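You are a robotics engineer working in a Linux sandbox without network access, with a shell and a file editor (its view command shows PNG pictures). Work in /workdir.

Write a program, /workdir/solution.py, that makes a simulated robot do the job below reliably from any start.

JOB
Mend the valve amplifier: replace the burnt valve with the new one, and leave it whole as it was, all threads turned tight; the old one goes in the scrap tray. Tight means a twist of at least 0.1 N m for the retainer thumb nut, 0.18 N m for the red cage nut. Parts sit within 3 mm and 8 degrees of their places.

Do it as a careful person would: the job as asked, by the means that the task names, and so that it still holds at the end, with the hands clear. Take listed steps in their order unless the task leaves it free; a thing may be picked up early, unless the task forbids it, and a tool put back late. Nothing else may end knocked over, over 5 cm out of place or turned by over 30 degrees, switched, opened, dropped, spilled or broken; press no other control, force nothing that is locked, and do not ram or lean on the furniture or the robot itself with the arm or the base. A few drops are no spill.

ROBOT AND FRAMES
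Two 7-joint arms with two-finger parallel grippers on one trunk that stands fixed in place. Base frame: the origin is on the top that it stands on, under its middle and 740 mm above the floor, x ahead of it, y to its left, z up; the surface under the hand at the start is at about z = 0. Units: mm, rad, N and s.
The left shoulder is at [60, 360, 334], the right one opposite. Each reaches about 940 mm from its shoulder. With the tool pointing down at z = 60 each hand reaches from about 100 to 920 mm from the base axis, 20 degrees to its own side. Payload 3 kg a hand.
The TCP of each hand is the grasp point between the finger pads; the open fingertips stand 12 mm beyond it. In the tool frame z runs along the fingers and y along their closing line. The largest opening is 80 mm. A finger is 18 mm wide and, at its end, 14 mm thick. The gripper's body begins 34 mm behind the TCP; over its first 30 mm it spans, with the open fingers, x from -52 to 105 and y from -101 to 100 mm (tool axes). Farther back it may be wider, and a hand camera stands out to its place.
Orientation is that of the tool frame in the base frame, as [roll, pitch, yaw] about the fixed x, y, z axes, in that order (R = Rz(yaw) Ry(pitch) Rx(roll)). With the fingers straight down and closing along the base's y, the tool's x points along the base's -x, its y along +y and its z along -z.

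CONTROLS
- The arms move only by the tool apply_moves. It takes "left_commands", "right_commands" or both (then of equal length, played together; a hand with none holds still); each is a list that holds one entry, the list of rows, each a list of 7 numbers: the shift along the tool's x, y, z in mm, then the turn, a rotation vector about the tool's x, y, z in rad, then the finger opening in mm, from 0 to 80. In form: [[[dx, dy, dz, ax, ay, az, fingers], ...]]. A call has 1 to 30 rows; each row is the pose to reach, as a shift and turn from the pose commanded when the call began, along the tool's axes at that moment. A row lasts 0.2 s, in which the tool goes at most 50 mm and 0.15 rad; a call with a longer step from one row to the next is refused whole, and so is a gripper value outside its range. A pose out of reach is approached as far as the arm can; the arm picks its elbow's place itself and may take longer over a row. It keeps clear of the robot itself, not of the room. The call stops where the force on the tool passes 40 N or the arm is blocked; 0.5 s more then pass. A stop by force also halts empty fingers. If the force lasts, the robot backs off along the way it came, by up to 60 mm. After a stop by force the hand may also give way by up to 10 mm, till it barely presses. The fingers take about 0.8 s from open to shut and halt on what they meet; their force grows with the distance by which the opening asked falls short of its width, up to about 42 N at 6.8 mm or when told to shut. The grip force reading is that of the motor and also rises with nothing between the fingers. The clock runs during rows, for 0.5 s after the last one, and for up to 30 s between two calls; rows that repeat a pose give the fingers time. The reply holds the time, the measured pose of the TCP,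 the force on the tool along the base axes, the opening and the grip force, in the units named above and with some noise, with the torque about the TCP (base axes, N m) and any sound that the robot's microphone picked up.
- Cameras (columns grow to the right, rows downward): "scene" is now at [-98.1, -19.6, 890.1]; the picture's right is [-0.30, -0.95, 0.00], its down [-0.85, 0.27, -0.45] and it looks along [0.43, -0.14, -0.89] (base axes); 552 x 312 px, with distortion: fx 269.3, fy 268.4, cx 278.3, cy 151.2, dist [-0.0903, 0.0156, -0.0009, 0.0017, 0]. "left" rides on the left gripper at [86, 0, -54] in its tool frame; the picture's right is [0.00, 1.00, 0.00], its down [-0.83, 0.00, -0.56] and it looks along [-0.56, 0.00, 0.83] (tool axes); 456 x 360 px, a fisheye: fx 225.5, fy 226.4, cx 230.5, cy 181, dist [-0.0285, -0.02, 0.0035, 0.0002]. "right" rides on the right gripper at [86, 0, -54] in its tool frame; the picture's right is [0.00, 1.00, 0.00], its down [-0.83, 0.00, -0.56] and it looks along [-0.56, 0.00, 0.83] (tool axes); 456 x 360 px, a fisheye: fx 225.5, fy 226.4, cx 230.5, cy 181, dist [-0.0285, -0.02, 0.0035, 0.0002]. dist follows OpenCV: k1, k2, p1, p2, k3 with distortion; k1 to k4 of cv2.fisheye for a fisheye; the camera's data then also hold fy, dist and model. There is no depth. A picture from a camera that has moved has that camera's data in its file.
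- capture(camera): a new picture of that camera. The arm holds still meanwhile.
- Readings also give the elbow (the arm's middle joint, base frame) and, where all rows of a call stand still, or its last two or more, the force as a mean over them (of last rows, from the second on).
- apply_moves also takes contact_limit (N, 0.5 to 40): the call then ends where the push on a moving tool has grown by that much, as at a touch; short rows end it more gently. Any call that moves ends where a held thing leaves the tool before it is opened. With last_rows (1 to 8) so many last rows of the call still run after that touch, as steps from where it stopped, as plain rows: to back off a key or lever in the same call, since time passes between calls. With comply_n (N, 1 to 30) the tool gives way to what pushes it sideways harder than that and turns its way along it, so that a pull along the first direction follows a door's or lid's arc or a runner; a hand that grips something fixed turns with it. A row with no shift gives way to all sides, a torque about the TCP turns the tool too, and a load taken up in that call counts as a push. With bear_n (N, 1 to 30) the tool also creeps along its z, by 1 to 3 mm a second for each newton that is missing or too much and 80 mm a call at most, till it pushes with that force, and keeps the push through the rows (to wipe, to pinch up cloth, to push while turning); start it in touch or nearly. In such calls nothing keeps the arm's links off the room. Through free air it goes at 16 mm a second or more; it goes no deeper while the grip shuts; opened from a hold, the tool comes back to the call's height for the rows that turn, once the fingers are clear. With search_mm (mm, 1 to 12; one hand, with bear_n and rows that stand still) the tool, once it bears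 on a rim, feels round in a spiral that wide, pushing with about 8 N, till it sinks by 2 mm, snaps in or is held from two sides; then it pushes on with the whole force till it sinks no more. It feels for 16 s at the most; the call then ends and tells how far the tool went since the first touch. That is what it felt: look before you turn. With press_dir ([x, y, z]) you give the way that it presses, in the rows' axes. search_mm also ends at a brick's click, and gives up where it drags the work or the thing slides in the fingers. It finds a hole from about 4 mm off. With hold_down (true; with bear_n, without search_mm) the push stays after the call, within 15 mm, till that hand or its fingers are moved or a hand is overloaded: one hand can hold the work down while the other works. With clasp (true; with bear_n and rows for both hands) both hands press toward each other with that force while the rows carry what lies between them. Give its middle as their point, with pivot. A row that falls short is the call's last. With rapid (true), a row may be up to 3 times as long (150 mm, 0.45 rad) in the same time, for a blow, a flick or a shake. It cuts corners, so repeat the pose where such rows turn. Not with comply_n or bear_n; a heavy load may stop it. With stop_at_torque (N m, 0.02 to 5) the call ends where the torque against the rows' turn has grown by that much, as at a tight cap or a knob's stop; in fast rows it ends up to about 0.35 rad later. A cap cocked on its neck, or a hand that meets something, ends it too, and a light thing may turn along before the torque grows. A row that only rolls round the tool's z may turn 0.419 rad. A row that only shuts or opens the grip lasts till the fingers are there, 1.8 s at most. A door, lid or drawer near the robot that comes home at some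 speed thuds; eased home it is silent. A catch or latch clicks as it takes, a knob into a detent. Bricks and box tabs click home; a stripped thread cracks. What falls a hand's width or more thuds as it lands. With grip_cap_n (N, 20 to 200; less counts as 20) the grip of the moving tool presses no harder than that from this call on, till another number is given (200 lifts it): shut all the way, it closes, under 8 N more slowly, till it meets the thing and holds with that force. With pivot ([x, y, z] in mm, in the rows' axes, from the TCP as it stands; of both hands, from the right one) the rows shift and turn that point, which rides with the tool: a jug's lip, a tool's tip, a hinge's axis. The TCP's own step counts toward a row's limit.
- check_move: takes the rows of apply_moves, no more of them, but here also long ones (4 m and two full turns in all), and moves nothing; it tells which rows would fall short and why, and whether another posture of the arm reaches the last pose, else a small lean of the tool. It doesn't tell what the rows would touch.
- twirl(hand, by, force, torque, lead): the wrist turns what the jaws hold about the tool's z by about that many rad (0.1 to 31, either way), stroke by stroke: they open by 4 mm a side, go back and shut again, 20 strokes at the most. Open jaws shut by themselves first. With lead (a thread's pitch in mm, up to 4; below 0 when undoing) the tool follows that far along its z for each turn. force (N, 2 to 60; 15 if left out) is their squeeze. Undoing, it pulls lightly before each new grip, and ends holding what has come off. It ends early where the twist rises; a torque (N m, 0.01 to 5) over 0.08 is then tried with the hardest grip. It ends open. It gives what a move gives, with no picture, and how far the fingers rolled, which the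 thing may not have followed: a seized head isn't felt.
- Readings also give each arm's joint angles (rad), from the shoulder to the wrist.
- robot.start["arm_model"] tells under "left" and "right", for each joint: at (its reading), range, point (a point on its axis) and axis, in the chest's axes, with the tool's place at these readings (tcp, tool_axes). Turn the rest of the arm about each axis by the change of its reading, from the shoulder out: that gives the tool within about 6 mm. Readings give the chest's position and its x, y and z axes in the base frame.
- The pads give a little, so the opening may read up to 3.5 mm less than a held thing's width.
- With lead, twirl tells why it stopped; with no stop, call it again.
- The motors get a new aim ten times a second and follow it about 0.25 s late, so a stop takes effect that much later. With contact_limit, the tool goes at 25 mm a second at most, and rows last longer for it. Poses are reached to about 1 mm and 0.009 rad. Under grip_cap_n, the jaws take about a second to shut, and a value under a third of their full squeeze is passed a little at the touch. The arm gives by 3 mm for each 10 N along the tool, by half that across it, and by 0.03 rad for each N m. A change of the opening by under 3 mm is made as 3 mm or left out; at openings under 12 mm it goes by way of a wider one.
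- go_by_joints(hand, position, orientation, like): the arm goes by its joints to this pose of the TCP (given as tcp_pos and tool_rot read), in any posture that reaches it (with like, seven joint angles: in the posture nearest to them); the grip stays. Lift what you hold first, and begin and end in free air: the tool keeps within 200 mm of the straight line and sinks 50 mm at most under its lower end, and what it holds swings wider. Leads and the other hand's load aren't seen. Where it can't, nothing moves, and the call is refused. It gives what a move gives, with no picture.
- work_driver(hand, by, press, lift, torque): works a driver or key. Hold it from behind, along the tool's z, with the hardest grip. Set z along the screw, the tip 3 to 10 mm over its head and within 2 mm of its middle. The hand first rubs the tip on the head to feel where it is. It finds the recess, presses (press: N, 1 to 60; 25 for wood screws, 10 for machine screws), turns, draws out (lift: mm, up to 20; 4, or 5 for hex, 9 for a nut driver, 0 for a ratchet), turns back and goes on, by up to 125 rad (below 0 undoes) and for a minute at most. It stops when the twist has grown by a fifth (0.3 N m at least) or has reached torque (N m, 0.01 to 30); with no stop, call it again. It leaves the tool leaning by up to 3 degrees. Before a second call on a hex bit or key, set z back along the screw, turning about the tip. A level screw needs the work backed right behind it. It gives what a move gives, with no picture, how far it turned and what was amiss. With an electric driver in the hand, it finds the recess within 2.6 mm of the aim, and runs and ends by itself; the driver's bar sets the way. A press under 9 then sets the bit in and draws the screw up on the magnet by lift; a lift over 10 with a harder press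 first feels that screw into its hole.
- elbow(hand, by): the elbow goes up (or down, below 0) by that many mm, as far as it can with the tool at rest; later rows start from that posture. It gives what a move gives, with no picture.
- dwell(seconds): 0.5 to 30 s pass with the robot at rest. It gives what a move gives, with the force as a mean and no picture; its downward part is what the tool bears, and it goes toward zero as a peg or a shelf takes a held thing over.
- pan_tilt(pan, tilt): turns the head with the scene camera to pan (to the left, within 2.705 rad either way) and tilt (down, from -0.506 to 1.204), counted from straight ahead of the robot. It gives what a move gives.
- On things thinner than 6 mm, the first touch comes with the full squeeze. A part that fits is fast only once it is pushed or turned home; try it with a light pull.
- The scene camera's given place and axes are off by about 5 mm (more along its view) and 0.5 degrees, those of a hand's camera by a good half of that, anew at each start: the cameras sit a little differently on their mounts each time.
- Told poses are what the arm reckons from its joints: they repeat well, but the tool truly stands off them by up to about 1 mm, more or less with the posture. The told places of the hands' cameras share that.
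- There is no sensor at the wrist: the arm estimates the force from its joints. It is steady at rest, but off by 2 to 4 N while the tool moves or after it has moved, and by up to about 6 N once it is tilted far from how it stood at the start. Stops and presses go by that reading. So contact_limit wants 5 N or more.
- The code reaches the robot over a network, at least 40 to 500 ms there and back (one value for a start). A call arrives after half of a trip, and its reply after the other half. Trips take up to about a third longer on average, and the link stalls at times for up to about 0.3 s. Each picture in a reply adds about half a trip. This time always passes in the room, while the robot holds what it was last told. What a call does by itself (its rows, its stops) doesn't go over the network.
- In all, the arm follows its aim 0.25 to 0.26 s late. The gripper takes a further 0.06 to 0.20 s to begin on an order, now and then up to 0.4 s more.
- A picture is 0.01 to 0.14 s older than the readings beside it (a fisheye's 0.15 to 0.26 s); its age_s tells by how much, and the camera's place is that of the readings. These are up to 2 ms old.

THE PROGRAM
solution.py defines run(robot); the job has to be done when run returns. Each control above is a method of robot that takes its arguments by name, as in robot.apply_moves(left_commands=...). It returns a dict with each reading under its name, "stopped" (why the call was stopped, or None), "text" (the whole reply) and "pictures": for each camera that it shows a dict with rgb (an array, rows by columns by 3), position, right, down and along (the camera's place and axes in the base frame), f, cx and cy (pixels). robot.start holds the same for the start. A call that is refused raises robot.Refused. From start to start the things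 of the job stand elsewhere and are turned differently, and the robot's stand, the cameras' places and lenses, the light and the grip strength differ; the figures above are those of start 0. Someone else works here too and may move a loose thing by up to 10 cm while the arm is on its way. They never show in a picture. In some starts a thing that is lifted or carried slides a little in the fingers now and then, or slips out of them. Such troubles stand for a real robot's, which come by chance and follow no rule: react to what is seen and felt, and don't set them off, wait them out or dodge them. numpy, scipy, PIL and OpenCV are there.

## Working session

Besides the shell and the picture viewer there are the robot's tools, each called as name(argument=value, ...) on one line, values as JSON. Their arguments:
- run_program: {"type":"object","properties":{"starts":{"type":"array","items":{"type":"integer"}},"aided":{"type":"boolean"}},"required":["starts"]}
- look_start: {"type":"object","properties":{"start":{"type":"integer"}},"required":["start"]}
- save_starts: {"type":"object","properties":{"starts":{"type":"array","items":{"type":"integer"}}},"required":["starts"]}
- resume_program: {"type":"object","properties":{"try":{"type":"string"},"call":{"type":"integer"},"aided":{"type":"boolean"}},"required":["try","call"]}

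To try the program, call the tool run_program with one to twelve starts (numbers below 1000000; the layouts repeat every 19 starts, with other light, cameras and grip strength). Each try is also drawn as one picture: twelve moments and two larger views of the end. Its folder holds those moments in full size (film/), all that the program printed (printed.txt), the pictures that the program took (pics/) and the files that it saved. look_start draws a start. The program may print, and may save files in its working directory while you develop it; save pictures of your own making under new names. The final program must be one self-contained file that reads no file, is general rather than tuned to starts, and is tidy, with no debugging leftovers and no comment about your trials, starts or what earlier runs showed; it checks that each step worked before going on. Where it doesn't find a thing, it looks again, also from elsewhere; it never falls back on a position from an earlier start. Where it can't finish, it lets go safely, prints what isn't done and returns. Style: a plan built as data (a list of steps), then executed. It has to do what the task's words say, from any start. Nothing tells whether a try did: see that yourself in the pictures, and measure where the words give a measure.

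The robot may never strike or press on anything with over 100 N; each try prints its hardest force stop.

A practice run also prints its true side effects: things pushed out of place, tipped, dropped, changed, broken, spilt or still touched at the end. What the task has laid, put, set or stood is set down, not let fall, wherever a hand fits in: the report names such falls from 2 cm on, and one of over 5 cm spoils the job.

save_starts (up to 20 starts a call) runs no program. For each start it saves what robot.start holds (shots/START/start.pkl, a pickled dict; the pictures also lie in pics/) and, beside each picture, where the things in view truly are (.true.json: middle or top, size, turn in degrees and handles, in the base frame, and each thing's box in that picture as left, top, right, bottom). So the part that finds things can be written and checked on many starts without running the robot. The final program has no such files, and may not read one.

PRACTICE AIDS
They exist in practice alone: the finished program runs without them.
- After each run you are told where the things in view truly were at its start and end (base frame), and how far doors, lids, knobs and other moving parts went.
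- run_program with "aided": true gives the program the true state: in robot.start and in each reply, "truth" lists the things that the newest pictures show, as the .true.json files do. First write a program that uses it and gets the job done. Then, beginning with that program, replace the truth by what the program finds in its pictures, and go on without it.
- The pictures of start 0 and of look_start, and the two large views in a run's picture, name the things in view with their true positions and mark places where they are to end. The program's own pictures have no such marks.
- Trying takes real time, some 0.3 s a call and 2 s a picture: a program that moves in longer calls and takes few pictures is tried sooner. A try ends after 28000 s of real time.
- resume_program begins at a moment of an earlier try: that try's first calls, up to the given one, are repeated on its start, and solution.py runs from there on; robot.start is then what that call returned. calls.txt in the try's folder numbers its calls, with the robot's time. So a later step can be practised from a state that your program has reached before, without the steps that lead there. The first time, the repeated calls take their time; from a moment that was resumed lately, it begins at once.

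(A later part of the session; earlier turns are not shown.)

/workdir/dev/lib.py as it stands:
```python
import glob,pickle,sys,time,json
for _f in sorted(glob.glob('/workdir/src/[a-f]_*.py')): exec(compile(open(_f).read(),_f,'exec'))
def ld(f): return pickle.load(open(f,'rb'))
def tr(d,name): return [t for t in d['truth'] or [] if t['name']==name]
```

```bash
cd /workdir && cat src/e_bench.py
```

```text
# ---------------------------------------------------------------- looking and getting about

class Bench:
    """What is known of the bench, and the ways to look at it and to move over it."""

    RIGHT_REST = (vec(300, -600, 400), pointing_down(0), [0.45, -1.2, -0.8, 2.47, -0.74, 1.69, -0.03])
    ELSEWHERE = [vec(0, 0, 0), vec(0, 130, 0), vec(0, -130, 0), vec(-110, 0, 0), vec(110, 0, 0)]
    GROUNDS = np.arange(0, 170, 7.5)        # the heights at which a fallen thing may have come to rest

    def __init__(self, robot):
        self.robot = robot
        self.left, self.right = Hand(robot, "left"), Hand(robot, "right")
        self.parts = make_parts()
        self.burnt, self.new = Valve("burnt valve", fitted=True), Valve("new valve", fitted=False)
        self.mount = np.zeros(6)
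        self.post, self.yaw = None, 0.0
        self.tray, self.tray_rim = None, np.zeros((0, 3))
        self.leaflets = np.zeros((0, 3))
        self.table, self.room = None, None
        self.load = None            # the part or valve that is being carried
        self.side_grip = None       # how the left hand holds a valve, unless from the top
        self.close_views = []
        self.mishaps = 0

    def at(self, back, left, z=0.0):
        return self.post + turn(UP * self.yaw) @ vec(back, left, z)

    def amplifier(self):
        things = self.parts["cage"], self.parts["retainer"], self.burnt, self.new
        body = np.vstack([CHASSIS, *(FITTED[thing.name] for thing in things if thing.fitted)])
        return body @ turn(UP * self.yaw).T + self.post

    def obstacles(self, but=None):
        known = [self.leaflets, self.tray_rim] + ([] if self.post is None else [self.amplifier()])
        return np.vstack(known + [part.body(*part.lying) for part in self.parts.values()
                                  if part.lying and part is not but])

    def shape(self):
        """The left hand and its load, as points in the tool's axes."""
        if isinstance(self.load, Part):
            load = [self.load.underside]
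        elif self.load:
            load = [plate(-60, 60, 0, 0, 45) if self.side_grip else plate(0, 0, 0, 0, TOP_GRIP)]
        else:
            load = []
        return np.vstack([hand_points(self.left.opening), *load])

    def floor(self):
        return functools.partial(Terrain(self.obstacles()).floor, self.shape())

    def roomy(self, position, axes):
        """Whether a pose suits the arm, and keeps the hand off the other arm and out of the room behind the leaflet."""
        points, wrist = position + self.shape() @ axes.T, position - 280 * axes[:, 2]
        return (Hand.FOLDED - 10 < np.linalg.norm(wrist - SHOULDERS["left"]) < 805
                and apart(points[points[:, 2] < 420], SHOULDERS["right"]).min(initial=100) > 50
                and (self.post is None or ((points - self.post) @ heading(self.yaw)).max() < 400))

    def routes(self, position, axes):
        """Ways to a pose over all that is in the way, the best first: round tall things if that stays lower."""
        floor = self.floor()
        routes = {bow: self.left.route(position, axes, floor, bow) for bow in (0, 0.12, -0.12, 0.24, -0.24)}
        cost = {bow: np.mean([point[2] for point, _ in route]) + 120 * abs(bow) for bow, route in routes.items()}
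        return [routes[bow] for bow in sorted(cost, key=cost.get)]

    def way_to(self, position, axes):
        """The best route that the arm can follow, if there is one."""
        routes = self.routes(position, axes)[:3] if self.roomy(position, axes) else []
        return next(filter(self.left.reaches, routes), None)

    def move(self, position, axes):
        routes = self.routes(position, axes)
        self.left.follow(next(filter(self.left.reaches, routes), routes[0]))

    def move_to_first(self, poses):
        """Go to the first of the poses that the arm can get to. Returns it, or None."""
        for pose in itertools.islice(poses, 24):
            route = self.way_to(*pose)
            if route:
                with contextlib.suppress(OutOfReach):
                    self.left.follow(route)
                    return pose
        return None

    def view(self):
        return View(self.left.picture(), self.mount)

    def overlook(self, point, height, yaw=None, slant=0.0):
        """A view from above a point, or at a slant, the hand turned and raised as the room and its reach ask.
        After each mishap it prefers another side."""
        if yaw is None:
            far = apart(point, SHOULDERS["left"]) > 560
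            yaw = self.left.bearing(point) - (rad(170) if far else 0)
        floor, poses = self.floor(), []
        for lift, swing in itertools.product((0, 60, 130, 220), np.roll((0, -45, 45, -90, 90, 180), -self.mishaps)):
            axes = pointing_down(yaw + rad(swing), rad(15) - 0.4 * slant)
            aside = math.tan(slant) * (height + lift - point[2]) * heading(yaw + rad(swing))
            position = level(point - aside, height + lift) - axes @ CAMERA
            if (self.left.can_turn_to(yaw + rad(swing), position) and position[2] > floor(position, axes)
                    and self.roomy(position, axes)):
                poses.append((position, axes))
        self.move_to_first(poses)
        return self.view()

    def search(self, name, around, height, finder):
        """What the finder makes of the first view, from above a place or from beside it, that shows the thing."""
        for offset in self.ELSEWHERE:
            found = finder(self.overlook(around + offset, height), around + offset / 2)
            if found:
                return found
        raise Trouble(f"the {name} is not found")

    def note_leaflets(self, view, around):
        """Whatever is pale behind the amplifier counts as a tall card that leans back."""
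        feet = pale_things(view, around)
        behind = (feet - self.post) @ heading(self.yaw)
        feet = feet[(behind > 148) & (behind < 270)]
        self.leaflets = np.vstack([self.leaflets, columns(feet, 265, 0.33 * heading(self.yaw))])

    def likely_amplifiers(self):
        yield from red_spots(View(self.robot.start["pictures"]["scene"]))
        self.left.travel(vec(330, 560, 420), pointing_down(0), 400)
        for pan in (0.0, 0.5, -0.5):
            self.robot.pan_tilt(pan=pan, tilt=1.05)
            yield from red_spots(View(self.robot.capture(camera="scene")["pictures"]["scene"]))

    def sight_closed_amplifier(self, view, around, reach):
        """The red nut's top and the amplifier's yaw, if the view shows the nut on the cage."""
        nut, cage = self.parts["red cage nut"], self.parts["cage"]
        for top, _ in nut.sightings(view, level(around, nut.seated + nut.top), reach):
            for _, yaw in cage.sightings(view, level(top, cage.seated + cage.top), 6, rad(-90), rad(80)):
                return top, yaw + rad(90)
        return None

    def find_amplifier(self):
        self.right.travel(*self.RIGHT_REST[:2])
        self.right.swing_to(*self.RIGHT_REST)
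        for guess in self.likely_amplifiers():
            first = self.overlook(guess, 410, 0.0)
            found = self.sight_closed_amplifier(first, guess, 60)
            if found:
                break
        else:
            raise Trouble("the amplifier is not found")
        top, self.yaw = found
        self.post = level(top, 0)
        low, high = self.left.yaw_range(top)
        pictures = [first.picture]
        for share, height, overhead in ((0.95, 300, True), (0.75, 215, False), (0.55, 300, True),
                                        (0.35, 400, True), (0.2, 215, False), (0.1, 300, True)):
            axes = pointing_down(low + share * (high - low), rad(15) * overhead)
            if self.move_to_first([(level(top, height) - axes @ CAMERA * overhead, axes)]):
                pictures.append(self.left.picture())
        self.mount, top = calibrate(pictures, self.parts["red cage nut"], top)
        self.post = level(top, 0)
        found = self.sight_closed_amplifier(View(first.picture, self.mount), top, 10)
        if not found:
            raise Trouble("the cage is not seen well enough")
        self.yaw = found[1]

    def look_round(self):
        """Find the leaflet, the free room on the table and the scrap tray."""
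        for side in (self.at(110, -250), self.at(140, 370)):
            view = self.overlook(side, 460)
            self.note_leaflets(view, side)
        self.table, self.room = free_room(view, self.at(150, 460))
        self.tray = self.at(30, 260)
        self.locate_tray()

    def free_spots(self, handy, size, part=None):
        """Free places on the table near a handy one for a thing of that size, with its yaw, the best first."""
        others, choices = self.obstacles(but=part), []
        tall = others[others[:, 2] > 230]       # these would be in the forearm's way
        for quarters, *shift in itertools.product((0, 1, 2), *[range(-90, 91, 15)] * 2):
            spot, yaw = self.at(*np.add(handy[:2], shift)), self.yaw + handy[2] + rad(90) * quarters
            spine = spot + np.linspace(-0.5, 0.5, 9)[:, None] * (size[0] - size[1]) * heading(yaw)
            gap = min(self.table.lookup(self.room, spine).min(), off_line(others, spine[0], spine[-1]).min())
            if gap > size[1] / 2 + 8:
                room = min(gap - size[1] / 2, 60 if part and part.astray else 25) + 2 * apart(tall, spot).min(initial=168)
                choices.append((room - 0.2 * np.hypot(*shift) - 8 * quarters, spot, yaw))
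        return [choice[1:] for choice in sorted(choices, key=lambda choice: -choice[0])]

    def locate_tray(self):
        found = find_tray(self.overlook(self.tray, 380), self.tray, 100)
        self.tray, self.tray_rim = found or self.search(
            "scrap tray", self.tray, 500, lambda view, around: find_tray(view, around, 300))

    def centre_on(self, nut):
        """Look at a nut on its thread and set the amplifier's place by it. Returns the nut's top."""
        top = self.at(0, nut.seat, nut.on_thread + nut.top)
        barely_on = nut.undone > 4 * TURN
        for aside, height in zip(self.ELSEWHERE[:3], (140, 200, 200)):
            view = self.overlook(top + aside / 2, top[2] + height, self.yaw - rad(45))
            for seen, _ in nut.sightings(view, top, 25)[:1]:
                if apart(seen, top) < (5 if barely_on else 25):
                    self.post = self.post + level(seen - top, 0)
                    return seen
        if barely_on:
            nut.lying, nut.astray = (top, self.yaw), True
        raise Trouble(f"the {nut.name} is not seen on its thread")

    def square_up(self):
        """Set the amplifier's place and yaw by the two thumb nuts."""
        outer, inner = self.parts["outer thumb nut"], self.parts["inner thumb nut"]
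        middle = self.at(0, SOCKET, outer.seated + outer.top)

        def both(view, around):
            tops = [top for top, _ in outer.sightings(view, around, 110)]
            for pair in itertools.permutations(tops, 2):
                if (abs(apart(*pair) - (inner.seat - outer.seat)) < 3
                        and abs(wrap(angle_of(pair[1] - pair[0]) - rad(90) - self.yaw)) < rad(20)):
                    return [fit_disc(view, top, outer.radius, outer.colour)[0] for top in pair]
            return None

        first, second = self.search("pair of thumb nuts", middle, 315, both)
        self.yaw = angle_of(second - first) - rad(90)
        self.post = level(first + second, 0) / 2 - SOCKET * heading(self.yaw + rad(90))

    def twins(self, thing):
        """Where the things are that could be taken for this one."""
        if isinstance(thing, Valve):
            return [other.lying[0] for other in (self.burnt, self.new) if other is not thing and other.lying]
        return [other.lying[0] if other.lying else self.at(0, other.seat, other.seated + other.top)
                for other in self.parts.values() if other is not thing and other.size == thing.size]

    def sight(self, part, view, reach, doubt):
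        """A standing part's place in a view, near where it was."""
        found = part.sightings(view, part.lying[0], reach, part.lying[1], doubt)
        return [sighting for sighting in found if all(apart(sighting[0], twin) > 10 for twin in self.twins(part))]

    def glance_at(self, part, reach):
        top, yaw = part.lying
        return self.sight(part, self.overlook(top, top[2] + 110 + 0.6 * part.size[0], yaw), reach, rad(8))

    def views_round(self, point, height, base):
        return [self.overlook(point + base * vec(*offset, 0), height) for offset in ((-0.5, 1), (-0.5, -1), (0, 0))]

    def shunned(self, thing, mistaken=()):
        """Points below which a loose thing cannot be."""
        spread = solid(*[(-0.35 * thing.size[0], 0.35 * thing.size[0])] * 2, 0)
        return np.vstack([self.leaflets, self.amplifier(),
                          *(place + spread + UP * 35 for place in [*self.twins(thing), *mistaken])])

    def examine(self, thing, place, ground):
        """How a loose thing lies, from close above a place and a ground that it is thought to be on."""
        self.close_views = self.views_round(place, ground + thing.height + 115 + thing.size[0], 20 + thing.size[0] / 4)
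        grounds = [0] if ground < 9 and apart(place, self.tray) > 70 else ground + np.arange(-8, 9, 2)
        for reach in (40, 4):
            seen = find_loose(thing, self.close_views, place, reach, grounds, self.shunned(thing))
            place = seen.position
        return seen if seen.score > thing.least_score else None

    def upside_down(self, nut, top):
        for side in (0, 90, -90):
            view = self.overlook(top, top[2] + 110, self.left.yaw + rad(side), slant=rad(40))
            for rim, _ in nut.sightings(view, top, 8)[:1]:
                return nut.shows_collar(view, rim)
        return False

    def seek(self, thing, places, grounds):
        """Find a loose thing: where it was last, or else by wide views of the places and close looks at the guesses."""
        seen = thing.lying and self.examine(thing, thing.lying[0], thing.lying[0][2] - thing.height)
        if seen:
            return seen
        for place in places:
            views, mistaken = self.views_round(place, 300 + thing.size[0], 50), []
            for _ in range(2):
                guess = find_loose(thing, views, place, 160, grounds, self.shunned(thing, mistaken))
                if guess.score < thing.least_score - 0.15:
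                    break
                seen = self.examine(thing, guess.position, guess.ground)
                if seen:
                    return seen
                mistaken.append(guess.position)
        raise Trouble(f"the {thing.name} is not found")

    def round_about(self, thing):
        """Places to look for a thing that has strayed."""
        last = thing.lying[0]
        places = [self.at(40, -60), self.at(80, 200), self.at(180, 440), self.at(-110, 0), self.at(20, -230)]
        return [last] + sorted(places, key=lambda place: apart(place, last))

    def locate_valve(self, valve):
        """Find a loose valve. Returns the points of all that stands near it."""
        if valve.lying:
            seen = self.seek(valve, self.round_about(valve), self.GROUNDS)
        else:
            places = [(20, -170), (-100, -60), (60, -330), (0, 230), (200, 420)]
            seen = self.seek(valve, [self.at(*place) for place in places], [0])
        valve.lying = seen.position, seen.yaw
        return np.vstack([self.obstacles(), wooden_things(self.close_views[-1], seen.position)])
```

```bash
cd /workdir && sed -n 1,300p src/f_job.py
```

```text
# ---------------------------------------------------------------- the work

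class Job(Bench):
    """The steps. Each one can be begun again after a mishap, from the state that things are then in."""

    SOCKET_YAW = rad(-52)           # the hand's yaw at the socket, between the studs and clear of the post
    MEETING = vec(450, 0, 400)      # the tips of a valve's pins while it changes hands
    UPRIGHT = np.array([UP, (-1, 0, 0), (0, -1, 0)]).T
    HOLDER_AXES = np.array([-UP, (-1, 0, 0), (0, 1, 0)]).T
    HOLDER_JOINTS = [0.63, -0.26, -0.14, 2.61, 1.92, 1.2, -2.43]
    GIVER_JOINTS = {1: [0.24, -0.44, -0.05, 2.7, 1.68, 1.4, 0.86], -1: [0.31, -0.44, -0.12, 2.7, 1.67, 1.38, -2.28]}
    ABOVE_MEETING = (MEETING + vec(0, 150, 130), pointing_down(math.pi), [0.5, -0.3, 0, 2.0, 0, 1.45, -2.6])

    # ---- taking and setting down

    def close_on(self, thing, position, width, squeeze=HARDEST, deeper=0.0):
        """From a pose just short of a thing, go in carefully and grip it; deeper down, if the ground allows."""
        hand = self.left
        hand.settle(hand.aim, hand.aim_axes)
        if hand.feel(position, step=3.5) and np.linalg.norm(hand.pos - position) > 2.5:
            hand.go(position, step=2.5, contact_limit=6)
            if np.linalg.norm(hand.pos - position) > 2.5:
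                raise Trouble(f"the fingers meet something on their way to the {thing.name}")
        if deeper and hand.feel(position - UP * deeper, limit=6):
            hand.go(hand.pos + UP * 1.5)
        if not hand.grip(width, squeeze):
            raise Trouble(f"the {thing.name} is not between the fingers")

    def lift(self, thing, height):
        self.load = thing
        self.left.go(self.left.aim + UP * height, step=5)

    def release(self, gap, retreat):
        self.left.resync()
        self.left.fingers(gap)
        self.load = None
        self.left.back_off(retreat, step=12)

    def reach_test(self, frame, stretch=0.0):
        """A test whether the wrist and the arm allow a grip. It asks the robot once for grips that are alike."""
        known = {}

        def test(grip):
            position, axes = grip.pose(*frame)
            kind = grip.side, grip.pitch, grip.lean, grip.spin, grip.width
            if kind not in known:
                known[kind] = (self.left.can_turn_to(swing_and_yaw(axes)[1], position, stretch)
                               and all(self.way_to(position - back * axes[:, 2], axes) for back in (0, 36)))
            return known[kind]

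        return test

    def approach(self, frame, grip):
        """Go to the pose just short of a grip. Returns the grip's place."""
        position, axes = grip.pose(*frame)
        self.left.opening = grip.gap
        self.move(position - (36 - grip.short) * axes[:, 2], axes)
        return position

    def handiest_yaw(self, part):
        """The first of the hand's yaws that leaves it room at a standing part, if any does."""
        (top, yaw), obstacles = part.lying, self.obstacles(but=part)
        room = {way: min(10, clearance(top - UP * part.top, pointing_down(way), part.gap, obstacles))
                for way in part.hand_yaws(yaw) if self.left.can_turn_to(way, top)}
        return max(room, key=room.get) if max(room.values()) > 3 else None

    def parking_poses(self, part, height, tilt, next_grips):
        """Poses just over free places of the table at which the open hand has room.
        First come those with room for one of the next grips too, each given as a turn and a tilt."""
        obstacles, spots = self.obstacles(but=part), self.free_spots(part.parking, part.size, part)

        def suits(spot, yaw, tilt, least):
            position, axes = level(spot, height), pointing_down(yaw, tilt)
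            return (self.left.can_turn_to(yaw, spot) and self.roomy(position, axes)
                    and clearance(position, axes, part.gap, obstacles) > least)

        for (least, grips), (spot, yaw) in itertools.product(((12, next_grips), (4, next_grips), (4, ())), spots):
            if suits(spot, yaw, tilt, least) and (not grips or any(
                    suits(spot, yaw + turned, slant, least) for turned, slant in grips)):
                yield level(spot, height + 25), pointing_down(yaw, tilt)

    def park(self, part, tilt=0.0, next_grips=()):
        """Set the part in the hand down on the table. If it hangs on end, the hand stays higher."""
        hand, leeway = self.left, 8 if part.astray else 0
        body = hand_points(part.gap)
        lowest = 1 - (body[body[:, 2] < 0] @ pointing_down(0, tilt)[2]).min()
        height = max(part.standing, lowest)
        for _ in range(3):
            if not self.move_to_first(self.parking_poses(part, height, tilt, next_grips)):
                break
            spot = level(hand.aim, max(lowest, height - 1.5 - leeway))
            hand.feel(spot)
            if hand.pos[2] < height + 12:
                part.lying = level(spot, part.height), hand.yaw
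                self.release(part.gap, part.top + 25 + 3 * leeway)
                return
            self.room[apart(self.table.points, spot) < 40] = 0
        raise Trouble(f"there is no free place for the {part.name}")

    def retrieve(self, part):
        """Find a part that has strayed. Unless it sits in its place or stands in the open, set it down anew."""
        seen = self.seek(part, self.round_about(part), self.GROUNDS)
        yaw = part.lying[1]
        if isinstance(part, Cover):
            yaw += wrap(2 * (seen.yaw - yaw)) / 2
            if seen.ground > 2:     # only on the table does its height tell which way up it is
                seen.aspect = part.aspects[0]
        elif not seen.aspect.rightings and self.upside_down(part, seen.position):
            seen.aspect = replace(seen.aspect, rightings=NUT_RIGHTINGS)
        part.lying = level(seen.position, seen.ground + part.height), yaw
        if not seen.aspect.rightings:
            if apart(seen.position, self.at(0, part.seat)) < 4 and -4 < seen.ground + part.standing - part.seated < 10:
                part.lying, part.astray = None, False
                return
            if seen.ground < 2 and self.handiest_yaw(part) is not None and self.glance_at(part, 8):
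                part.astray = False
                return
        self.set_down_anew(part, seen)

    def set_down_anew(self, part, seen):
        """Take a stray part as it lies, tip it toward upright if the hand has room for that, and park it."""
        frame = level(seen.position, seen.ground + seen.aspect.middle), lying_axes(seen.yaw)
        grips = part_grips(part, seen, frame, self.obstacles(but=part))
        grip = next(filter(self.reach_test(frame, rad(20)), grips), None)
        if not grip:
            raise Trouble(f"there is no room for the fingers at the {part.name}")
        self.close_on(part, self.approach(frame, grip), grip.width, deeper=7 * (seen.ground > 2))
        self.lift(part, 30)
        on_end = not seen.aspect.span
        next_grips = [(grip.spin * (not on_end) + math.pi * (then.side != grip.side), -then.side * then.pitch)
                      for then in seen.aspect.rightings if on_end or not grip.tip]
        self.park(part, grip.side * (grip.tip - grip.pitch), next_grips or [(0, 0)])

    def locate(self, part):
        """Make sure where a part that is off the amplifier stands."""
        for _ in range(8):
            if not part.lying:
                return
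            if part.astray:
                self.retrieve(part)
                continue
            found = self.glance_at(part, 15)
            part.lying = found[0] if found else part.lying
            if found and self.handiest_yaw(part) is not None:
                return
            part.astray = True
        raise Trouble(f"the {part.name} does not come to stand in the open")

    def take(self, part):
        """Pick a part up from the table, after a last look that it is still there."""
        top = part.lying[0]
        self.left.opening = part.gap
        self.move(top + UP * 20, pointing_down(self.handiest_yaw(part)))
        if not any(apart(seen, top) < 10 for seen, _ in self.sight(part, self.view(), 12, rad(4))):
            raise Trouble(f"the {part.name} is no longer where it stood")
        self.close_on(part, top - UP * part.top, part.size[1])
        self.lift(part, 25)

    def lower_onto(self, goal, axes, press):
        """Lower the load onto a post or into a socket. Returns whether it had to feel for the way."""
        hand = self.left
        self.move(level(goal, max(goal[2] + 22, self.floor()(goal, axes))), axes)
        hand.settle(level(goal, hand.aim[2]), axes)
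        if not hand.feel(goal + UP * 20, step=5):
            hand.settle(goal + UP * 20, axes)
        hand.feel(goal - UP * 1.5)
        if hand.pos[2] < goal[2] + 2.5:
            return False
        hand.play([[0] * 7] * 3, bear_n=press, search_mm=4)
        return True

    def is_down(self, goal):
        """Whether the load has gone into its place. It may have slid down a little in the fingers."""
        felt_it_sink = "sank" in (self.left.reply["stopped"] or "")
        return self.left.pos[2] < goal[2] + (12.5 if felt_it_sink else 10)

    # ---- cage and retainer

    def lift_off(self, name):
        cover = self.parts[name]
        if not cover.lying:
            self.left.opening = cover.gap
            self.move(self.at(0, cover.seat, 195), pointing_down(self.yaw - rad(90)))
            self.close_on(cover, self.at(0, cover.seat, cover.seated), cover.size[1])
            self.lift(cover, 40)
            self.park(cover)
        self.locate(cover)
        if not cover.lying:
            raise Trouble(f"the {name} is back on the amplifier")

    def put_back(self, name):
        cover = self.parts[name]
        self.locate(cover)
        if cover.lying:
            goal, yaw = self.at(0, cover.seat, cover.seated), self.yaw - rad(90)
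            self.take(cover)
            self.lower_onto(goal, pointing_down(yaw), 7)
            if not self.is_down(goal):
                raise Trouble(f"the {name} does not go down into its place")
            cover.lying = goal + UP * cover.top, yaw
            self.release(cover.gap, 50)
            cover.astray = not self.glance_at(cover, 3)
            if cover.astray:
                raise Trouble(f"the {name} is not seen in its place")
            cover.lying = None

    # ---- nuts

    def sweep(self, nut):
        low, high = self.left.yaw_range(self.at(0, nut.seat))
        return (max(low, self.yaw + nut.sweep[0]), min(high, self.yaw + nut.sweep[1])) if nut.sweep else (low, high)

    def grip_on_thread(self, nut, yaw, squeeze):
        top = self.centre_on(nut)
        self.left.opening = nut.gap
        self.move(top + UP * 22, pointing_down(yaw))
        self.close_on(nut, level(top, max(nut.lowest, nut.on_thread)), nut.size[1], squeeze)

    def turn_nut(self, nut, start, end, squeeze):
        hand = self.left
        hand.wind_back(start, nut.gap, max(nut.lowest, nut.on_thread))
        if not hand.grip(nut.size[1], squeeze):
            raise Trouble(f"the {nut.name} is not between the fingers")
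        hand.roll_to(end)
        nut.undone += end - start

    def comes_up(self):
        """Pull lightly on the nut in the fingers. If its thread holds it, ease off again."""
        hand = self.left
        start, goal = hand.aim, hand.pos + UP * 3.5
        hand.go(start + UP * 3.5)
        if hand.pos[2] > goal[2] - 1.3 and not hand.feel(start + UP * 12):
            return True
        hand.go(start)
        return False

    def undo(self, name):
        nut = self.parts[name]
        if not nut.lying:
            low, high = self.sweep(nut)
            self.grip_on_thread(nut, low, HARDEST)
            while not (nut.undone > 4.5 * TURN and self.comes_up()):
                if nut.undone > 10 * TURN:
                    nut.undone = 0.0
                    raise Trouble(f"the {name} does not come off")
                self.turn_nut(nut, low, high, HARDEST)
            nut.undone = min(nut.undone, nut.THREAD)
            self.lift(nut, 10)
            self.park(nut)
        self.locate(nut)
        if not nut.lying:
            raise Trouble(f"the {name} is back on its thread")

    def start_thread(self, nut):
        hand, (_, high) = self.left, self.sweep(nut)
        self.take(nut)
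        goal = self.at(0, nut.seat, nut.on_thread)
        felt_about = self.lower_onto(goal, pointing_down(high), 6)
        taken = hand.pos[2] > goal[2] - 2.5
        if taken and not (felt_about and hand.pos[2] < goal[2] + 2):
            hand.go(hand.pos - UP * 1.5)
            hand.roll_to(high - rad(110))
            taken = not self.comes_up()
            nut.undone -= taken * rad(110)
        if not taken:
            nut.astray = True
            raise Trouble(f"the {nut.name} does not take its thread")
        nut.lying = None
        self.release(nut.gap, 25)

    def tighten(self, nut):
        """Turn a nut on by short strokes till the twist is well over the one asked for.
        If the fingers slip before that, a smaller margin has to do."""
        hand, slips = self.left, 0
        for _ in range(22):
            hand.wind_back(self.yaw - rad(45), nut.gap, max(nut.lowest, nut.on_thread))
            tight, seated = hand.twirl(1.4, nut.tight * (1.4 if slips < 2 else 1.1), nut.pitch)
            nut.undone = max(0, nut.undone - 1.4)
            slips += seated
            if tight:
                return
        raise Trouble(f"the {nut.name} does not come tight")

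    def do_up(self, name):
        nut = self.parts[name]
        self.locate(nut)
        if nut.lying:
            self.start_thread(nut)
        low, high = self.sweep(nut)
        self.grip_on_thread(nut, high, 20)
        while nut.undone > 0.85 * TURN:
            self.turn_nut(nut, high, max(low, high - nut.undone + 0.8 * TURN), 20)
        self.tighten(nut)
        nut.undone = 0.0
        self.left.back_off(30)

    # ---- valves
```

```bash
cd /workdir && sed -n 300,600p src/f_job.py; cat dev/t45.py
```

```text
    def draw_out(self, valve, obstacles):
        """Pinch a hemmed-in valve high up and draw it along the table into the open."""
        hand, (pins, axes) = self.left, valve.frame()
        reached = functools.lru_cache(None)(lambda *shift: self.reach_test((pins + shift, axes)))
        for pinch, shift in drags(valve, obstacles):
            if reached(0, 0, 0)(pinch) and reached(*shift)(pinch):
                break
        else:
            raise Trouble(f"there is no room for the fingers at the {valve.name}")
        position = self.approach(valve.frame(), pinch)
        hand.settle(hand.aim, hand.aim_axes)
        hand.feel(position)
        hand.fingers(pinch.bite * pinch.width - 3.5, grip_cap_n=20)
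        hand.feel(position + shift + UP, step=4, limit=12)
        valve.lying = valve.lying[0] + level(hand.pos - position, 0), valve.lying[1]
        self.release(pinch.gap, 30)

    def pick_up(self, valve):
        """Take a lying valve by its glass from the side, and change to a grip from its top."""
        for _ in range(4):
            obstacles = self.locate_valve(valve)
            grips = valve_grips(valve, obstacles, (55, 50, 60, 65), (0,), 2.5)
            grip = next(filter(self.reach_test(valve.frame()), grips), None)
            if grip:
                break
            self.draw_out(valve, obstacles)
        else:
            raise Trouble(f"the {valve.name} does not come into the open")
        self.close_on(valve, self.approach(valve.frame(), grip), GLASS, 30)
        self.side_grip = grip
        self.lift(valve, 30)
        self.move(self.MEETING + vec(0, 150, 60), pointing_down(rad(-90)))
        square = SideGrip(grip.along, grip.side, 0, 0, grip.short).pose(self.MEETING + vec(0, 90, 0), self.UPRIGHT)
        self.left.swing_to(*square, self.GIVER_JOINTS[grip.side])
        self.right.fingers(52)
        self.right.swing_to(self.MEETING + vec(0, -60, BASE_GRIP), self.HOLDER_AXES, self.HOLDER_JOINTS)
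        self.left.settle(*SideGrip(grip.along, grip.side, grip.pitch, 0, grip.short).pose(self.MEETING, self.UPRIGHT))
        self.hold_base()
        self.left.fingers(44)
        self.side_grip = None
        self.left.back_off(40, step=15)
        self.point_down()
        self.take_from_top(rad(-180))

    def point_down(self):
        """From a level pose at the meeting place, draw the left hand back and turn its fingers down."""
        self.left.go(level(self.MEETING + vec(0, 90, 0), self.left.aim[2]))
        self.left.swing_to(*self.ABOVE_MEETING)

    def hold_base(self):
        self.right.settle(self.MEETING + vec(0, -32, BASE_GRIP), self.HOLDER_AXES)
        self.right.feel(self.MEETING + vec(0, -4, BASE_GRIP), step=4)
        if not self.right.grip(BASE, 30):
            raise Trouble("the right hand misses the valve's base")

    def take_from_top(self, yaw):
        """The left hand takes the upright valve from the right one, which then draws back."""
        position = self.MEETING + UP * TOP_GRIP
        self.left.opening = 42
        self.left.travel(position + UP * 34, pointing_down(yaw), position[2] + 50)
        self.close_on(self.load, position, GLASS)
        self.right.fingers(52)
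        self.right.back_off(45, step=15)

    def change_grip(self, mark, wanted):
        """Take the valve anew, so that its mark, counted from the left hand's yaw, comes to the wanted heading."""
        hand, facing = self.left, rad(90)       # away from the right hand
        hand.roll_to(wrap(facing - mark, np.mean(hand.yaw_range(self.MEETING))))
        self.hold_base()
        hand.fingers(42)
        hand.back_off(34, step=12)
        self.take_from_top(facing - wanted)

    def turn_mark(self):
        """Bring the mark into the camera's view, and from there to where it will face the amplifier's front."""
        hand, in_view = self.left, math.pi
        for _ in range(4):
            mark = find_mark(self.view(), hand.pos - UP * TOP_GRIP)
            mark = in_view + TURN / 3 if mark is None else mark - hand.yaw
            if abs(wrap(mark - in_view)) < rad(56):
                return self.change_grip(mark, math.pi - self.SOCKET_YAW)
            self.change_grip(mark, in_view)
        raise Trouble("the valve's mark is not found")

    def rest_right(self):
        if self.right.pos[1] > -300:
            self.right.go(level(self.MEETING + vec(0, -130, 0), self.right.aim[2]))
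            self.right.swing_to(*self.RIGHT_REST)

    def lay_down(self, valve, floor):
        """Lay a valve that is held from its top: slanted far over, pins first."""
        hand, slant, obstacles, poses = self.left, rad(54), self.obstacles(), []
        for yaw in np.radians(np.arange(-30, 121, 10)):
            position = (floor + (TOP_GRIP * math.sin(slant) - 38) * heading(yaw)
                        + (TOP_GRIP * math.cos(slant) + 7) * UP)
            axes = pointing_down(yaw, slant)
            room = (min(30, clearance(position, axes, 44, obstacles[obstacles[:, 2] > 35]))
                    + 3 * min(3, clearance(position, axes, 44, obstacles)))
            poses.append((room - abs(yaw - rad(45)), yaw, position, axes))
        for _, yaw, position, axes in sorted(poses, key=lambda pose: -pose[0]):
            if self.way_to(position, axes):
                break
        else:
            raise Trouble(f"the arm cannot lay the {valve.name} down")
        self.move(position + UP * 45, axes)
        hand.feel(position - UP * 5, limit=6)
        if hand.pos[2] > position[2] + 14:
            raise Trouble(f"the {valve.name} meets something on its way down")
        valve.lying = level(floor, 15), yaw
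        self.release(44, 35)

    def pull_out(self, valve, twist=0.0):
        self.left.opening = 42
        self.move(self.at(0, SOCKET, 175), pointing_down(self.yaw + self.SOCKET_YAW + twist))
        valve.fitted = not valve.lying      # one that fell over the socket is felt for here only once
        self.close_on(valve, self.at(0, SOCKET, SOCKET_GRIP), GLASS)
        valve.fitted = False
        self.lift(valve, 35)

    def plug_in(self, valve, twist=0.0):
        hand, goal = self.left, self.at(0, SOCKET, SOCKET_GRIP)
        for more in (0, rad(9), rad(-9)):
            self.lower_onto(goal + UP * 4, pointing_down(self.yaw + self.SOCKET_YAW + twist + more), 10)
            if self.is_down(goal):
                hand.play([[0] * 7] * 8, bear_n=30)
                if "snap" in hand.reply["text"] or hand.pos[2] < goal[2] + 0.5:
                    valve.fitted, valve.lying = True, None
                    return self.release(42, 55)
            hand.go(goal + UP * 40, step=8)
        raise Trouble(f"the {valve.name} does not go into the socket")

    def skew_in_socket(self):
        """How far the mark of the valve in the socket is turned from the amplifier's front."""
        for back, swing in ((-5, 0), (-30, 0), (0, -25), (0, 25)):
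            if self.move_to_first([(self.at(back, SOCKET, 190), pointing_down(self.yaw + rad(swing)))]):
                mark = find_mark(self.view(), self.at(0, SOCKET, SOCKET_GRIP - TOP_GRIP))
                if mark is not None:
                    return wrap(mark - self.yaw - math.pi)
        raise Trouble("the mark of the valve in the socket is not seen")

    def scrap_burnt_valve(self):
        valve = self.burnt
        if valve.fitted:
            self.pull_out(valve)
        elif apart(valve.lying[0], self.tray) > 35:
            self.pick_up(valve)
            self.rest_right()
        if self.load:
            self.locate_tray()
            self.lay_down(valve, self.tray)
            self.locate_tray()
        self.locate_valve(valve)
        if apart(valve.lying[0], self.tray) > 35:
            raise Trouble("the burnt valve lies beside the tray")

    def fit_new_valve(self):
        valve = self.new
        if not valve.fitted:
            self.pick_up(valve)
            self.turn_mark()
            self.rest_right()
            self.plug_in(valve)
        for _ in range(3):
            skew = 0.0 if valve.lying else self.skew_in_socket()
            if abs(skew) < rad(5.5) and not valve.lying:
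                return
            self.pull_out(valve, skew / 2)
            self.plug_in(valve, -skew / 2)
        raise Trouble("the new valve does not sit straight")

    # ---- mishaps

    def lay_flat(self, hand, valve, grip):
        """Lay a valve that is held from the side back where it lay."""
        position, axes = grip.pose(*valve.frame())
        hand.travel(position + UP * 40, axes, 340)
        hand.feel(position - UP * 2)
        hand.fingers(grip.gap)
        hand.back_off(40)

    def note_fall(self, thing):
        """A thing has left the fingers: it is first looked for right below them."""
        fell = self.left.pos
        if isinstance(thing, Part):
            over_seat = apart(fell, self.at(0, thing.seat)) < 8
            thing.lying = level(fell, thing.seated + thing.top if over_seat else thing.height), self.left.yaw
            thing.astray = True
        else:
            thing.lying = level(fell, thing.height), self.left.yaw
            thing.fitted = apart(fell, self.at(0, SOCKET)) < 8 and fell[2] < SOCKET_GRIP + 25

    def free_hands(self):
        """Set down what is held, or note where it fell, and draw back."""
        left, right, load = self.left, self.right, self.load
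        if load and not (left.carried_width or right.carried_width):
            self.note_fall(load)
        if not left.carried_width:
            left.fingers(min(80, left.read("grip_width") + 12))
            left.back_off(30, step=10)
        if not right.carried_width and right.pos[1] > -300:
            right.fingers(52)
            self.rest_right()
        if left.axes[2, 2] > -0.55 and left.pos[2] > 350:
            self.point_down()
        if isinstance(load, Part) and left.carried_width:
            self.park(load)
        elif left.carried_width and self.side_grip:
            self.lay_flat(left, load, self.side_grip)
        elif left.carried_width and load:
            self.lay_down(load, self.free_spots((150, 470, 0), (85, 32))[0][0])
        elif right.carried_width:
            left.travel(self.MEETING + vec(0, 200, 130), pointing_down(0), self.MEETING[2] + 130)
            right.swing_to(*self.RIGHT_REST)
            self.lay_flat(right, load, SideGrip(BASE_GRIP, -1, 0, 0, 4))
            right.travel(*self.RIGHT_REST[:2], 400)
        elif left.carried_width:
            self.release(left.read("grip_width") + 12, 30)
        self.load = self.side_grip = None

    def draw_back(self):
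        self.left.go(level(self.left.aim, max(self.left.aim[2], 330)))

    def attempt(self, step, *names):
        """Do a step, and after a mishap do it again. Returns whether it was done."""
        for self.mishaps in range(4):
            try:
                step(self, *names)
                return True
            except (Trouble, self.robot.Refused) as mishap:
                print(f"Mishap: {mishap}.")
            for _ in range(2):
                try:
                    self.free_hands()
                    break
                except (Trouble, self.robot.Refused) as mishap:
                    print(f"Mishap while freeing the hands: {mishap}.")
            else:
                break
        return False


PLAN = [
    ("find the amplifier", Job.find_amplifier),
    ("find the scrap tray and room for the parts", Job.look_round),
    ("undo the red cage nut", Job.undo, "red cage nut"),
    ("lift off the cage", Job.lift_off, "cage"),
    ("find the thumb nuts", Job.square_up),
    ("undo the outer thumb nut", Job.undo, "outer thumb nut"),
    ("undo the inner thumb nut", Job.undo, "inner thumb nut"),
    ("lift off the retainer", Job.lift_off, "retainer"),
    ("lay the burnt valve in the scrap tray", Job.scrap_burnt_valve),
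    ("plug in the new valve", Job.fit_new_valve),
    ("put the retainer back", Job.put_back, "retainer"),
    ("tighten the outer thumb nut", Job.do_up, "outer thumb nut"),
    ("tighten the inner thumb nut", Job.do_up, "inner thumb nut"),
    ("find the thumb nuts again", Job.square_up),
    ("put the cage back", Job.put_back, "cage"),
    ("tighten the red cage nut", Job.do_up, "red cage nut"),
    ("take the hands clear", Job.draw_back),
]


def run(robot):
    job = Job(robot)
    for number, (_, step, *names) in enumerate(PLAN):
        if not job.attempt(step, *names):
            job.attempt(Job.draw_back)
            print("Not done: " + "; ".join(title for title, *_ in PLAN[number:-1]) + ".")
            return
    print("The amplifier is mended.")
src=open('dev/t30.py').read(); exec(src[:src.index('def sim(')])
def parked(k):
    J,_=world(k); T=LAY[k][2]; t=T.get('scrap tray') or T.get('scrap') or dict(centre=J.at(30,260).tolist(),yaw=-90); c=vec(*(t.get('centre') or t['top']))
    J.tray=level(c,4); J.tray_rim=box(c,104,124,rad(t['yaw']),31)
    class Tb: lookup=lambda s,r,p: np.minimum(100.,J.post[1]+600-p[:,1])
    J.table=Tb()
    for p in J.parts.values(): p.lying=None
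    return J
def put(J,p,tilt=0.0,nxt=()):
    J.load=p; J.left.opening=0
    body=hand_points(p.gap); lowest=1-(body[body[:,2]<0]@pointing_down(0,tilt)[2]).min()
    pose=next(J.parking_poses(p,max(p.standing,lowest),tilt,nxt),None); J.load=None
    if pose is None: return None
    yaw=swing_and_yaw(pose[1])[1]; p.lying=level(pose[0],p.height),yaw
    return yaw
def sim(a):
    k,seed=a; rng=random.Random(seed); J=parked(k)
    J.way_to=lambda pos,ax: [1] if J.roomy(pos,ax) else None
    for n in ('red cage nut','cage','outer thumb nut','inner thumb nut','retainer'): put(J,J.parts[n])
    name=rng.choice(['outer thumb nut','inner thumb nut','retainer','red cage nut']); p=J.parts[name]
    if name=='red cage nut':
        for o in J.parts.values():
            if o is not p: o.lying=None
    mode=sys.argv[2]
    for _ in range(100):
        pos=p.lying[0]+rng.uniform(*((50,100) if mode=='moved' else (0,60)))*heading(rng.uniform(0,TURN)); yaw=p.lying[1]+(rng.uniform(-.5,.5) if mode=='moved' else rng.uniform(-3,3))
        sp=pos+np.linspace(-.5,.5,9)[:,None]*(p.size[0]-p.size[1])*heading(yaw)
        if off_line(J.obstacles(but=p)[J.obstacles(but=p)[:,2]<20],sp[0],sp[-1]).min()>p.size[1]/2+3 and apart(J.parts['cage'].lying[0] if J.parts['cage'].lying else pos+99,pos)>1 and apart(pos,J.tray)>70:
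            c=J.parts['cage']
            if not c.lying or off_line(pos,c.lying[0]-100*heading(c.lying[1]),c.lying[0]+100*heading(c.lying[1]))>30: break
    state='up' if mode=='moved' else rng.choice(['inv'] if name=='retainer' else ['inv','side','lean']); hist=[state]; p.astray=True; start=np.round(pos-J.post)[:2].tolist(),round(math.degrees(yaw))
    for r in range(8):
        asp={'up':p.aspects[0],'inv':p.aspects[1] if name=='retainer' else replace(p.aspects[0],rightings=NUT_RIGHTINGS),'side':p.aspects[1],'lean':p.aspects[-1]}[state]
        p.lying=level(pos,p.height),yaw
        if state=='up' and J.handiest_yaw(p) is not None: return 'ok',k,name,hist
        seen=Sighting(1,level(pos,asp.height),yaw,asp); got={}
        J.close_on=lambda *a,**kw:None; J.lift=lambda *a:None
        def approach(frame,grip): got['g']=grip
        def park(part,tilt,nxt): got['yaw']=put(J,part,tilt,nxt)
        J.approach,J.park=approach,park
        try: J.set_down_anew(p,seen)
        except Trouble: return 'noroom',k,name,hist,start
        if got['yaw'] is None: return 'nospot',k,name,hist,start
        g=got['g']; pos=p.lying[0]; yaw=got['yaw']+math.pi*(g.side==1)+(rad(90) if asp.span and g.spin>1 and not g.tip else 0)
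        if g.tip:
            state='side' if not asp.span else 'up'; pos=pos+(-30 if name=='retainer' else 8)*heading(yaw)
        hist.append(state)
    return 'loop',k,name,hist,start
if __name__=='__main__':
    import collections
    with Pool(2) as P: out=P.map(sim,[(k,1000*k+i) for k in sorted(LAY) for i in range(int(sys.argv[1]))])
    print(collections.Counter((o[0],len(o[3])) for o in out))
    for o in out:
        if o[0]!='ok': print(o)
```

```bash
cd /workdir && nproc && sed -n 1,40p dev/t30.py && time python3 dev/t45.py 10 moved; cat dev/ed.py
```

```text
2
exec(open('dev/lib.py').read())
import random
from multiprocessing import Pool
class R: start={'left_tcp_pos':[0,0,0],'left_tool_rot':[0,0,0],'right_tcp_pos':[0,0,0],'right_tool_rot':[0,0,0]}
LAY=pickle.load(open('dev/layouts.pkl','rb'))
def box(c,sx,sy,yaw,top): return solid((-sx/2,sx/2),(-sy/2,sy/2),top)@turn(UP*yaw).T+level(c,0)
def world(k):
    N,_,T=LAY[k]; J=Job(R()); J.post=level(N,0); J.yaw=0.0; J.burnt.fitted=False
    for p in J.parts.values(): p.lying=level(J.at(*p.parking[:2]),p.height),p.parking[2]
    lf=T['leaflet']; a=rad(lf['yaw']+90); c=level(lf['centre'],0)
    feet=np.array([c-(99-d)*heading(a)+s*heading(a+rad(90)) for s in np.arange(-214,215,12) for d in (0,12,24)])
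    J.leaflets=columns(feet,265,0.33*heading(0))
    b=T.get('valve holding block'); b=(vec(*b['centre']),rad(b['yaw'])) if b else (J.at(12,-207),0)
    wood=[box(b[0],62,62,b[1],21),box(J.at(27,-397),244,194,0,21),box(J.at(27,-397),210,160,0,49)]
    v=T['new valve']; J.new.lying=level(v['centre'],15),rad(v['yaw']+84)
    return J,np.vstack([J.obstacles()]+wood)
def sim(a):
    k,seed=a; J,obs=world(k); V=J.new; rng=random.Random(seed); log=[]; t0=time.time()
    if seed:
        for _ in range(200):
            c=V.lying[0]+rng.uniform(50,100)*heading(rng.uniform(0,TURN)); h=heading(V.lying[1])
            if off_line(obs[obs[:,2]<55],c-28*h,c+28*h).min()>19: V.lying=c,V.lying[1]; break
    J.way_to=lambda p,ax: [1] if J.roomy(p,ax) and (np.linalg.norm(p-280*ax[:,2]-SHOULDERS['right'])>165) else None
    d=lambda g:(g.along,g.side,round(math.degrees(g.pitch)),round(math.degrees(g.lean)),round(g.short,1))
    for _ in range(4):
        ok=J.reach_test(V.frame()); g=next(filter(ok,valve_grips(V,obs,(55,50,60,65),(0,),2.5)),None)
        if g: return k,seed,'OK',log,d(g),round(time.time()-t0)
        for p,s in drags(V,obs):
            if ok(p) and J.roomy(*p.pose(V.frame()[0]+s,V.frame()[1])): break
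        else: break
        log.append((d(p),np.round(s[:2]).astype(int).tolist())); V.lying=V.lying[0]+s,V.lying[1]
    return k,seed,'FAIL',log,np.round(V.lying[0]-J.post)[:2].tolist(),round(math.degrees(V.lying[1])),round(time.time()-t0)
if __name__=='__main__':
    with Pool(8) as P:
        for r in P.map(sim,[(k,0) for k in sorted(LAY)]): print(*r)
        rs=P.map(sim,[(k,s*100+k) for k in sorted(LAY) for s in range(1,1+int(sys.argv[1]))])
        print(sum(r[2]=='OK' for r in rs),len(rs))
        for r in rs:
            if r[2]!='OK': print(*r)
Counter({('ok', 1): 152, ('ok', 2): 23, ('noroom', 1): 15})
('noroom', 1, 'outer thumb nut', ['up'], ([173.0, 468.0], -65))
('noroom', 3, 'retainer', ['up'], ([317.0, 452.0], -73))
('noroom', 4, 'inner thumb nut', ['up'], ([162.0, 459.0], 99))
('noroom', 5, 'retainer', ['up'], ([356.0, 407.0], -75))
('noroom', 7, 'outer thumb nut', ['up'], ([106.0, 299.0], -80))
('noroom', 9, 'retainer', ['up'], ([331.0, 448.0], -62))
('noroom', 10, 'retainer', ['up'], ([319.0, 455.0], -109))
('noroom', 11, 'outer thumb nut', ['up'], ([159.0, 476.0], -112))
('noroom', 13, 'retainer', ['up'], ([176.0, 302.0], -77))
('noroom', 13, 'retainer', ['up'], ([263.0, 322.0], -85))
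('noroom', 13, 'inner thumb nut', ['up'], ([107.0, 499.0], 76))
('noroom', 14, 'inner thumb nut', ['up'], ([167.0, 478.0], -71))
('noroom', 14, 'retainer', ['up'], ([308.0, 419.0], -63))
('noroom', 17, 'retainer', ['up'], ([354.0, 405.0], 101))
('noroom', 18, 'retainer', ['up'], ([325.0, 419.0], 117))
A,B,C,D,Eb,F=['/workdir/src/'+x for x in ('a_core.py','b_vis.py','c_room.py','d_things.py','e_bench.py','f_job.py')]
def sub(f,a,b,n=1):
    s=open(f).read(); assert s.count(a)>=1,(f,a); assert n==0 or s.count(a)==n,(f,a,s.count(a)); open(f,'w').write(s.replace(a,b))
def cut(f,a,b,new):
    s=open(f).read(); i=s.index(a); j=s.index(b,i+1); open(f,'w').write(s[:i]+new+s[j:])
real	1m31.745s
user	2m42.615s
sys	0m13.423s
```

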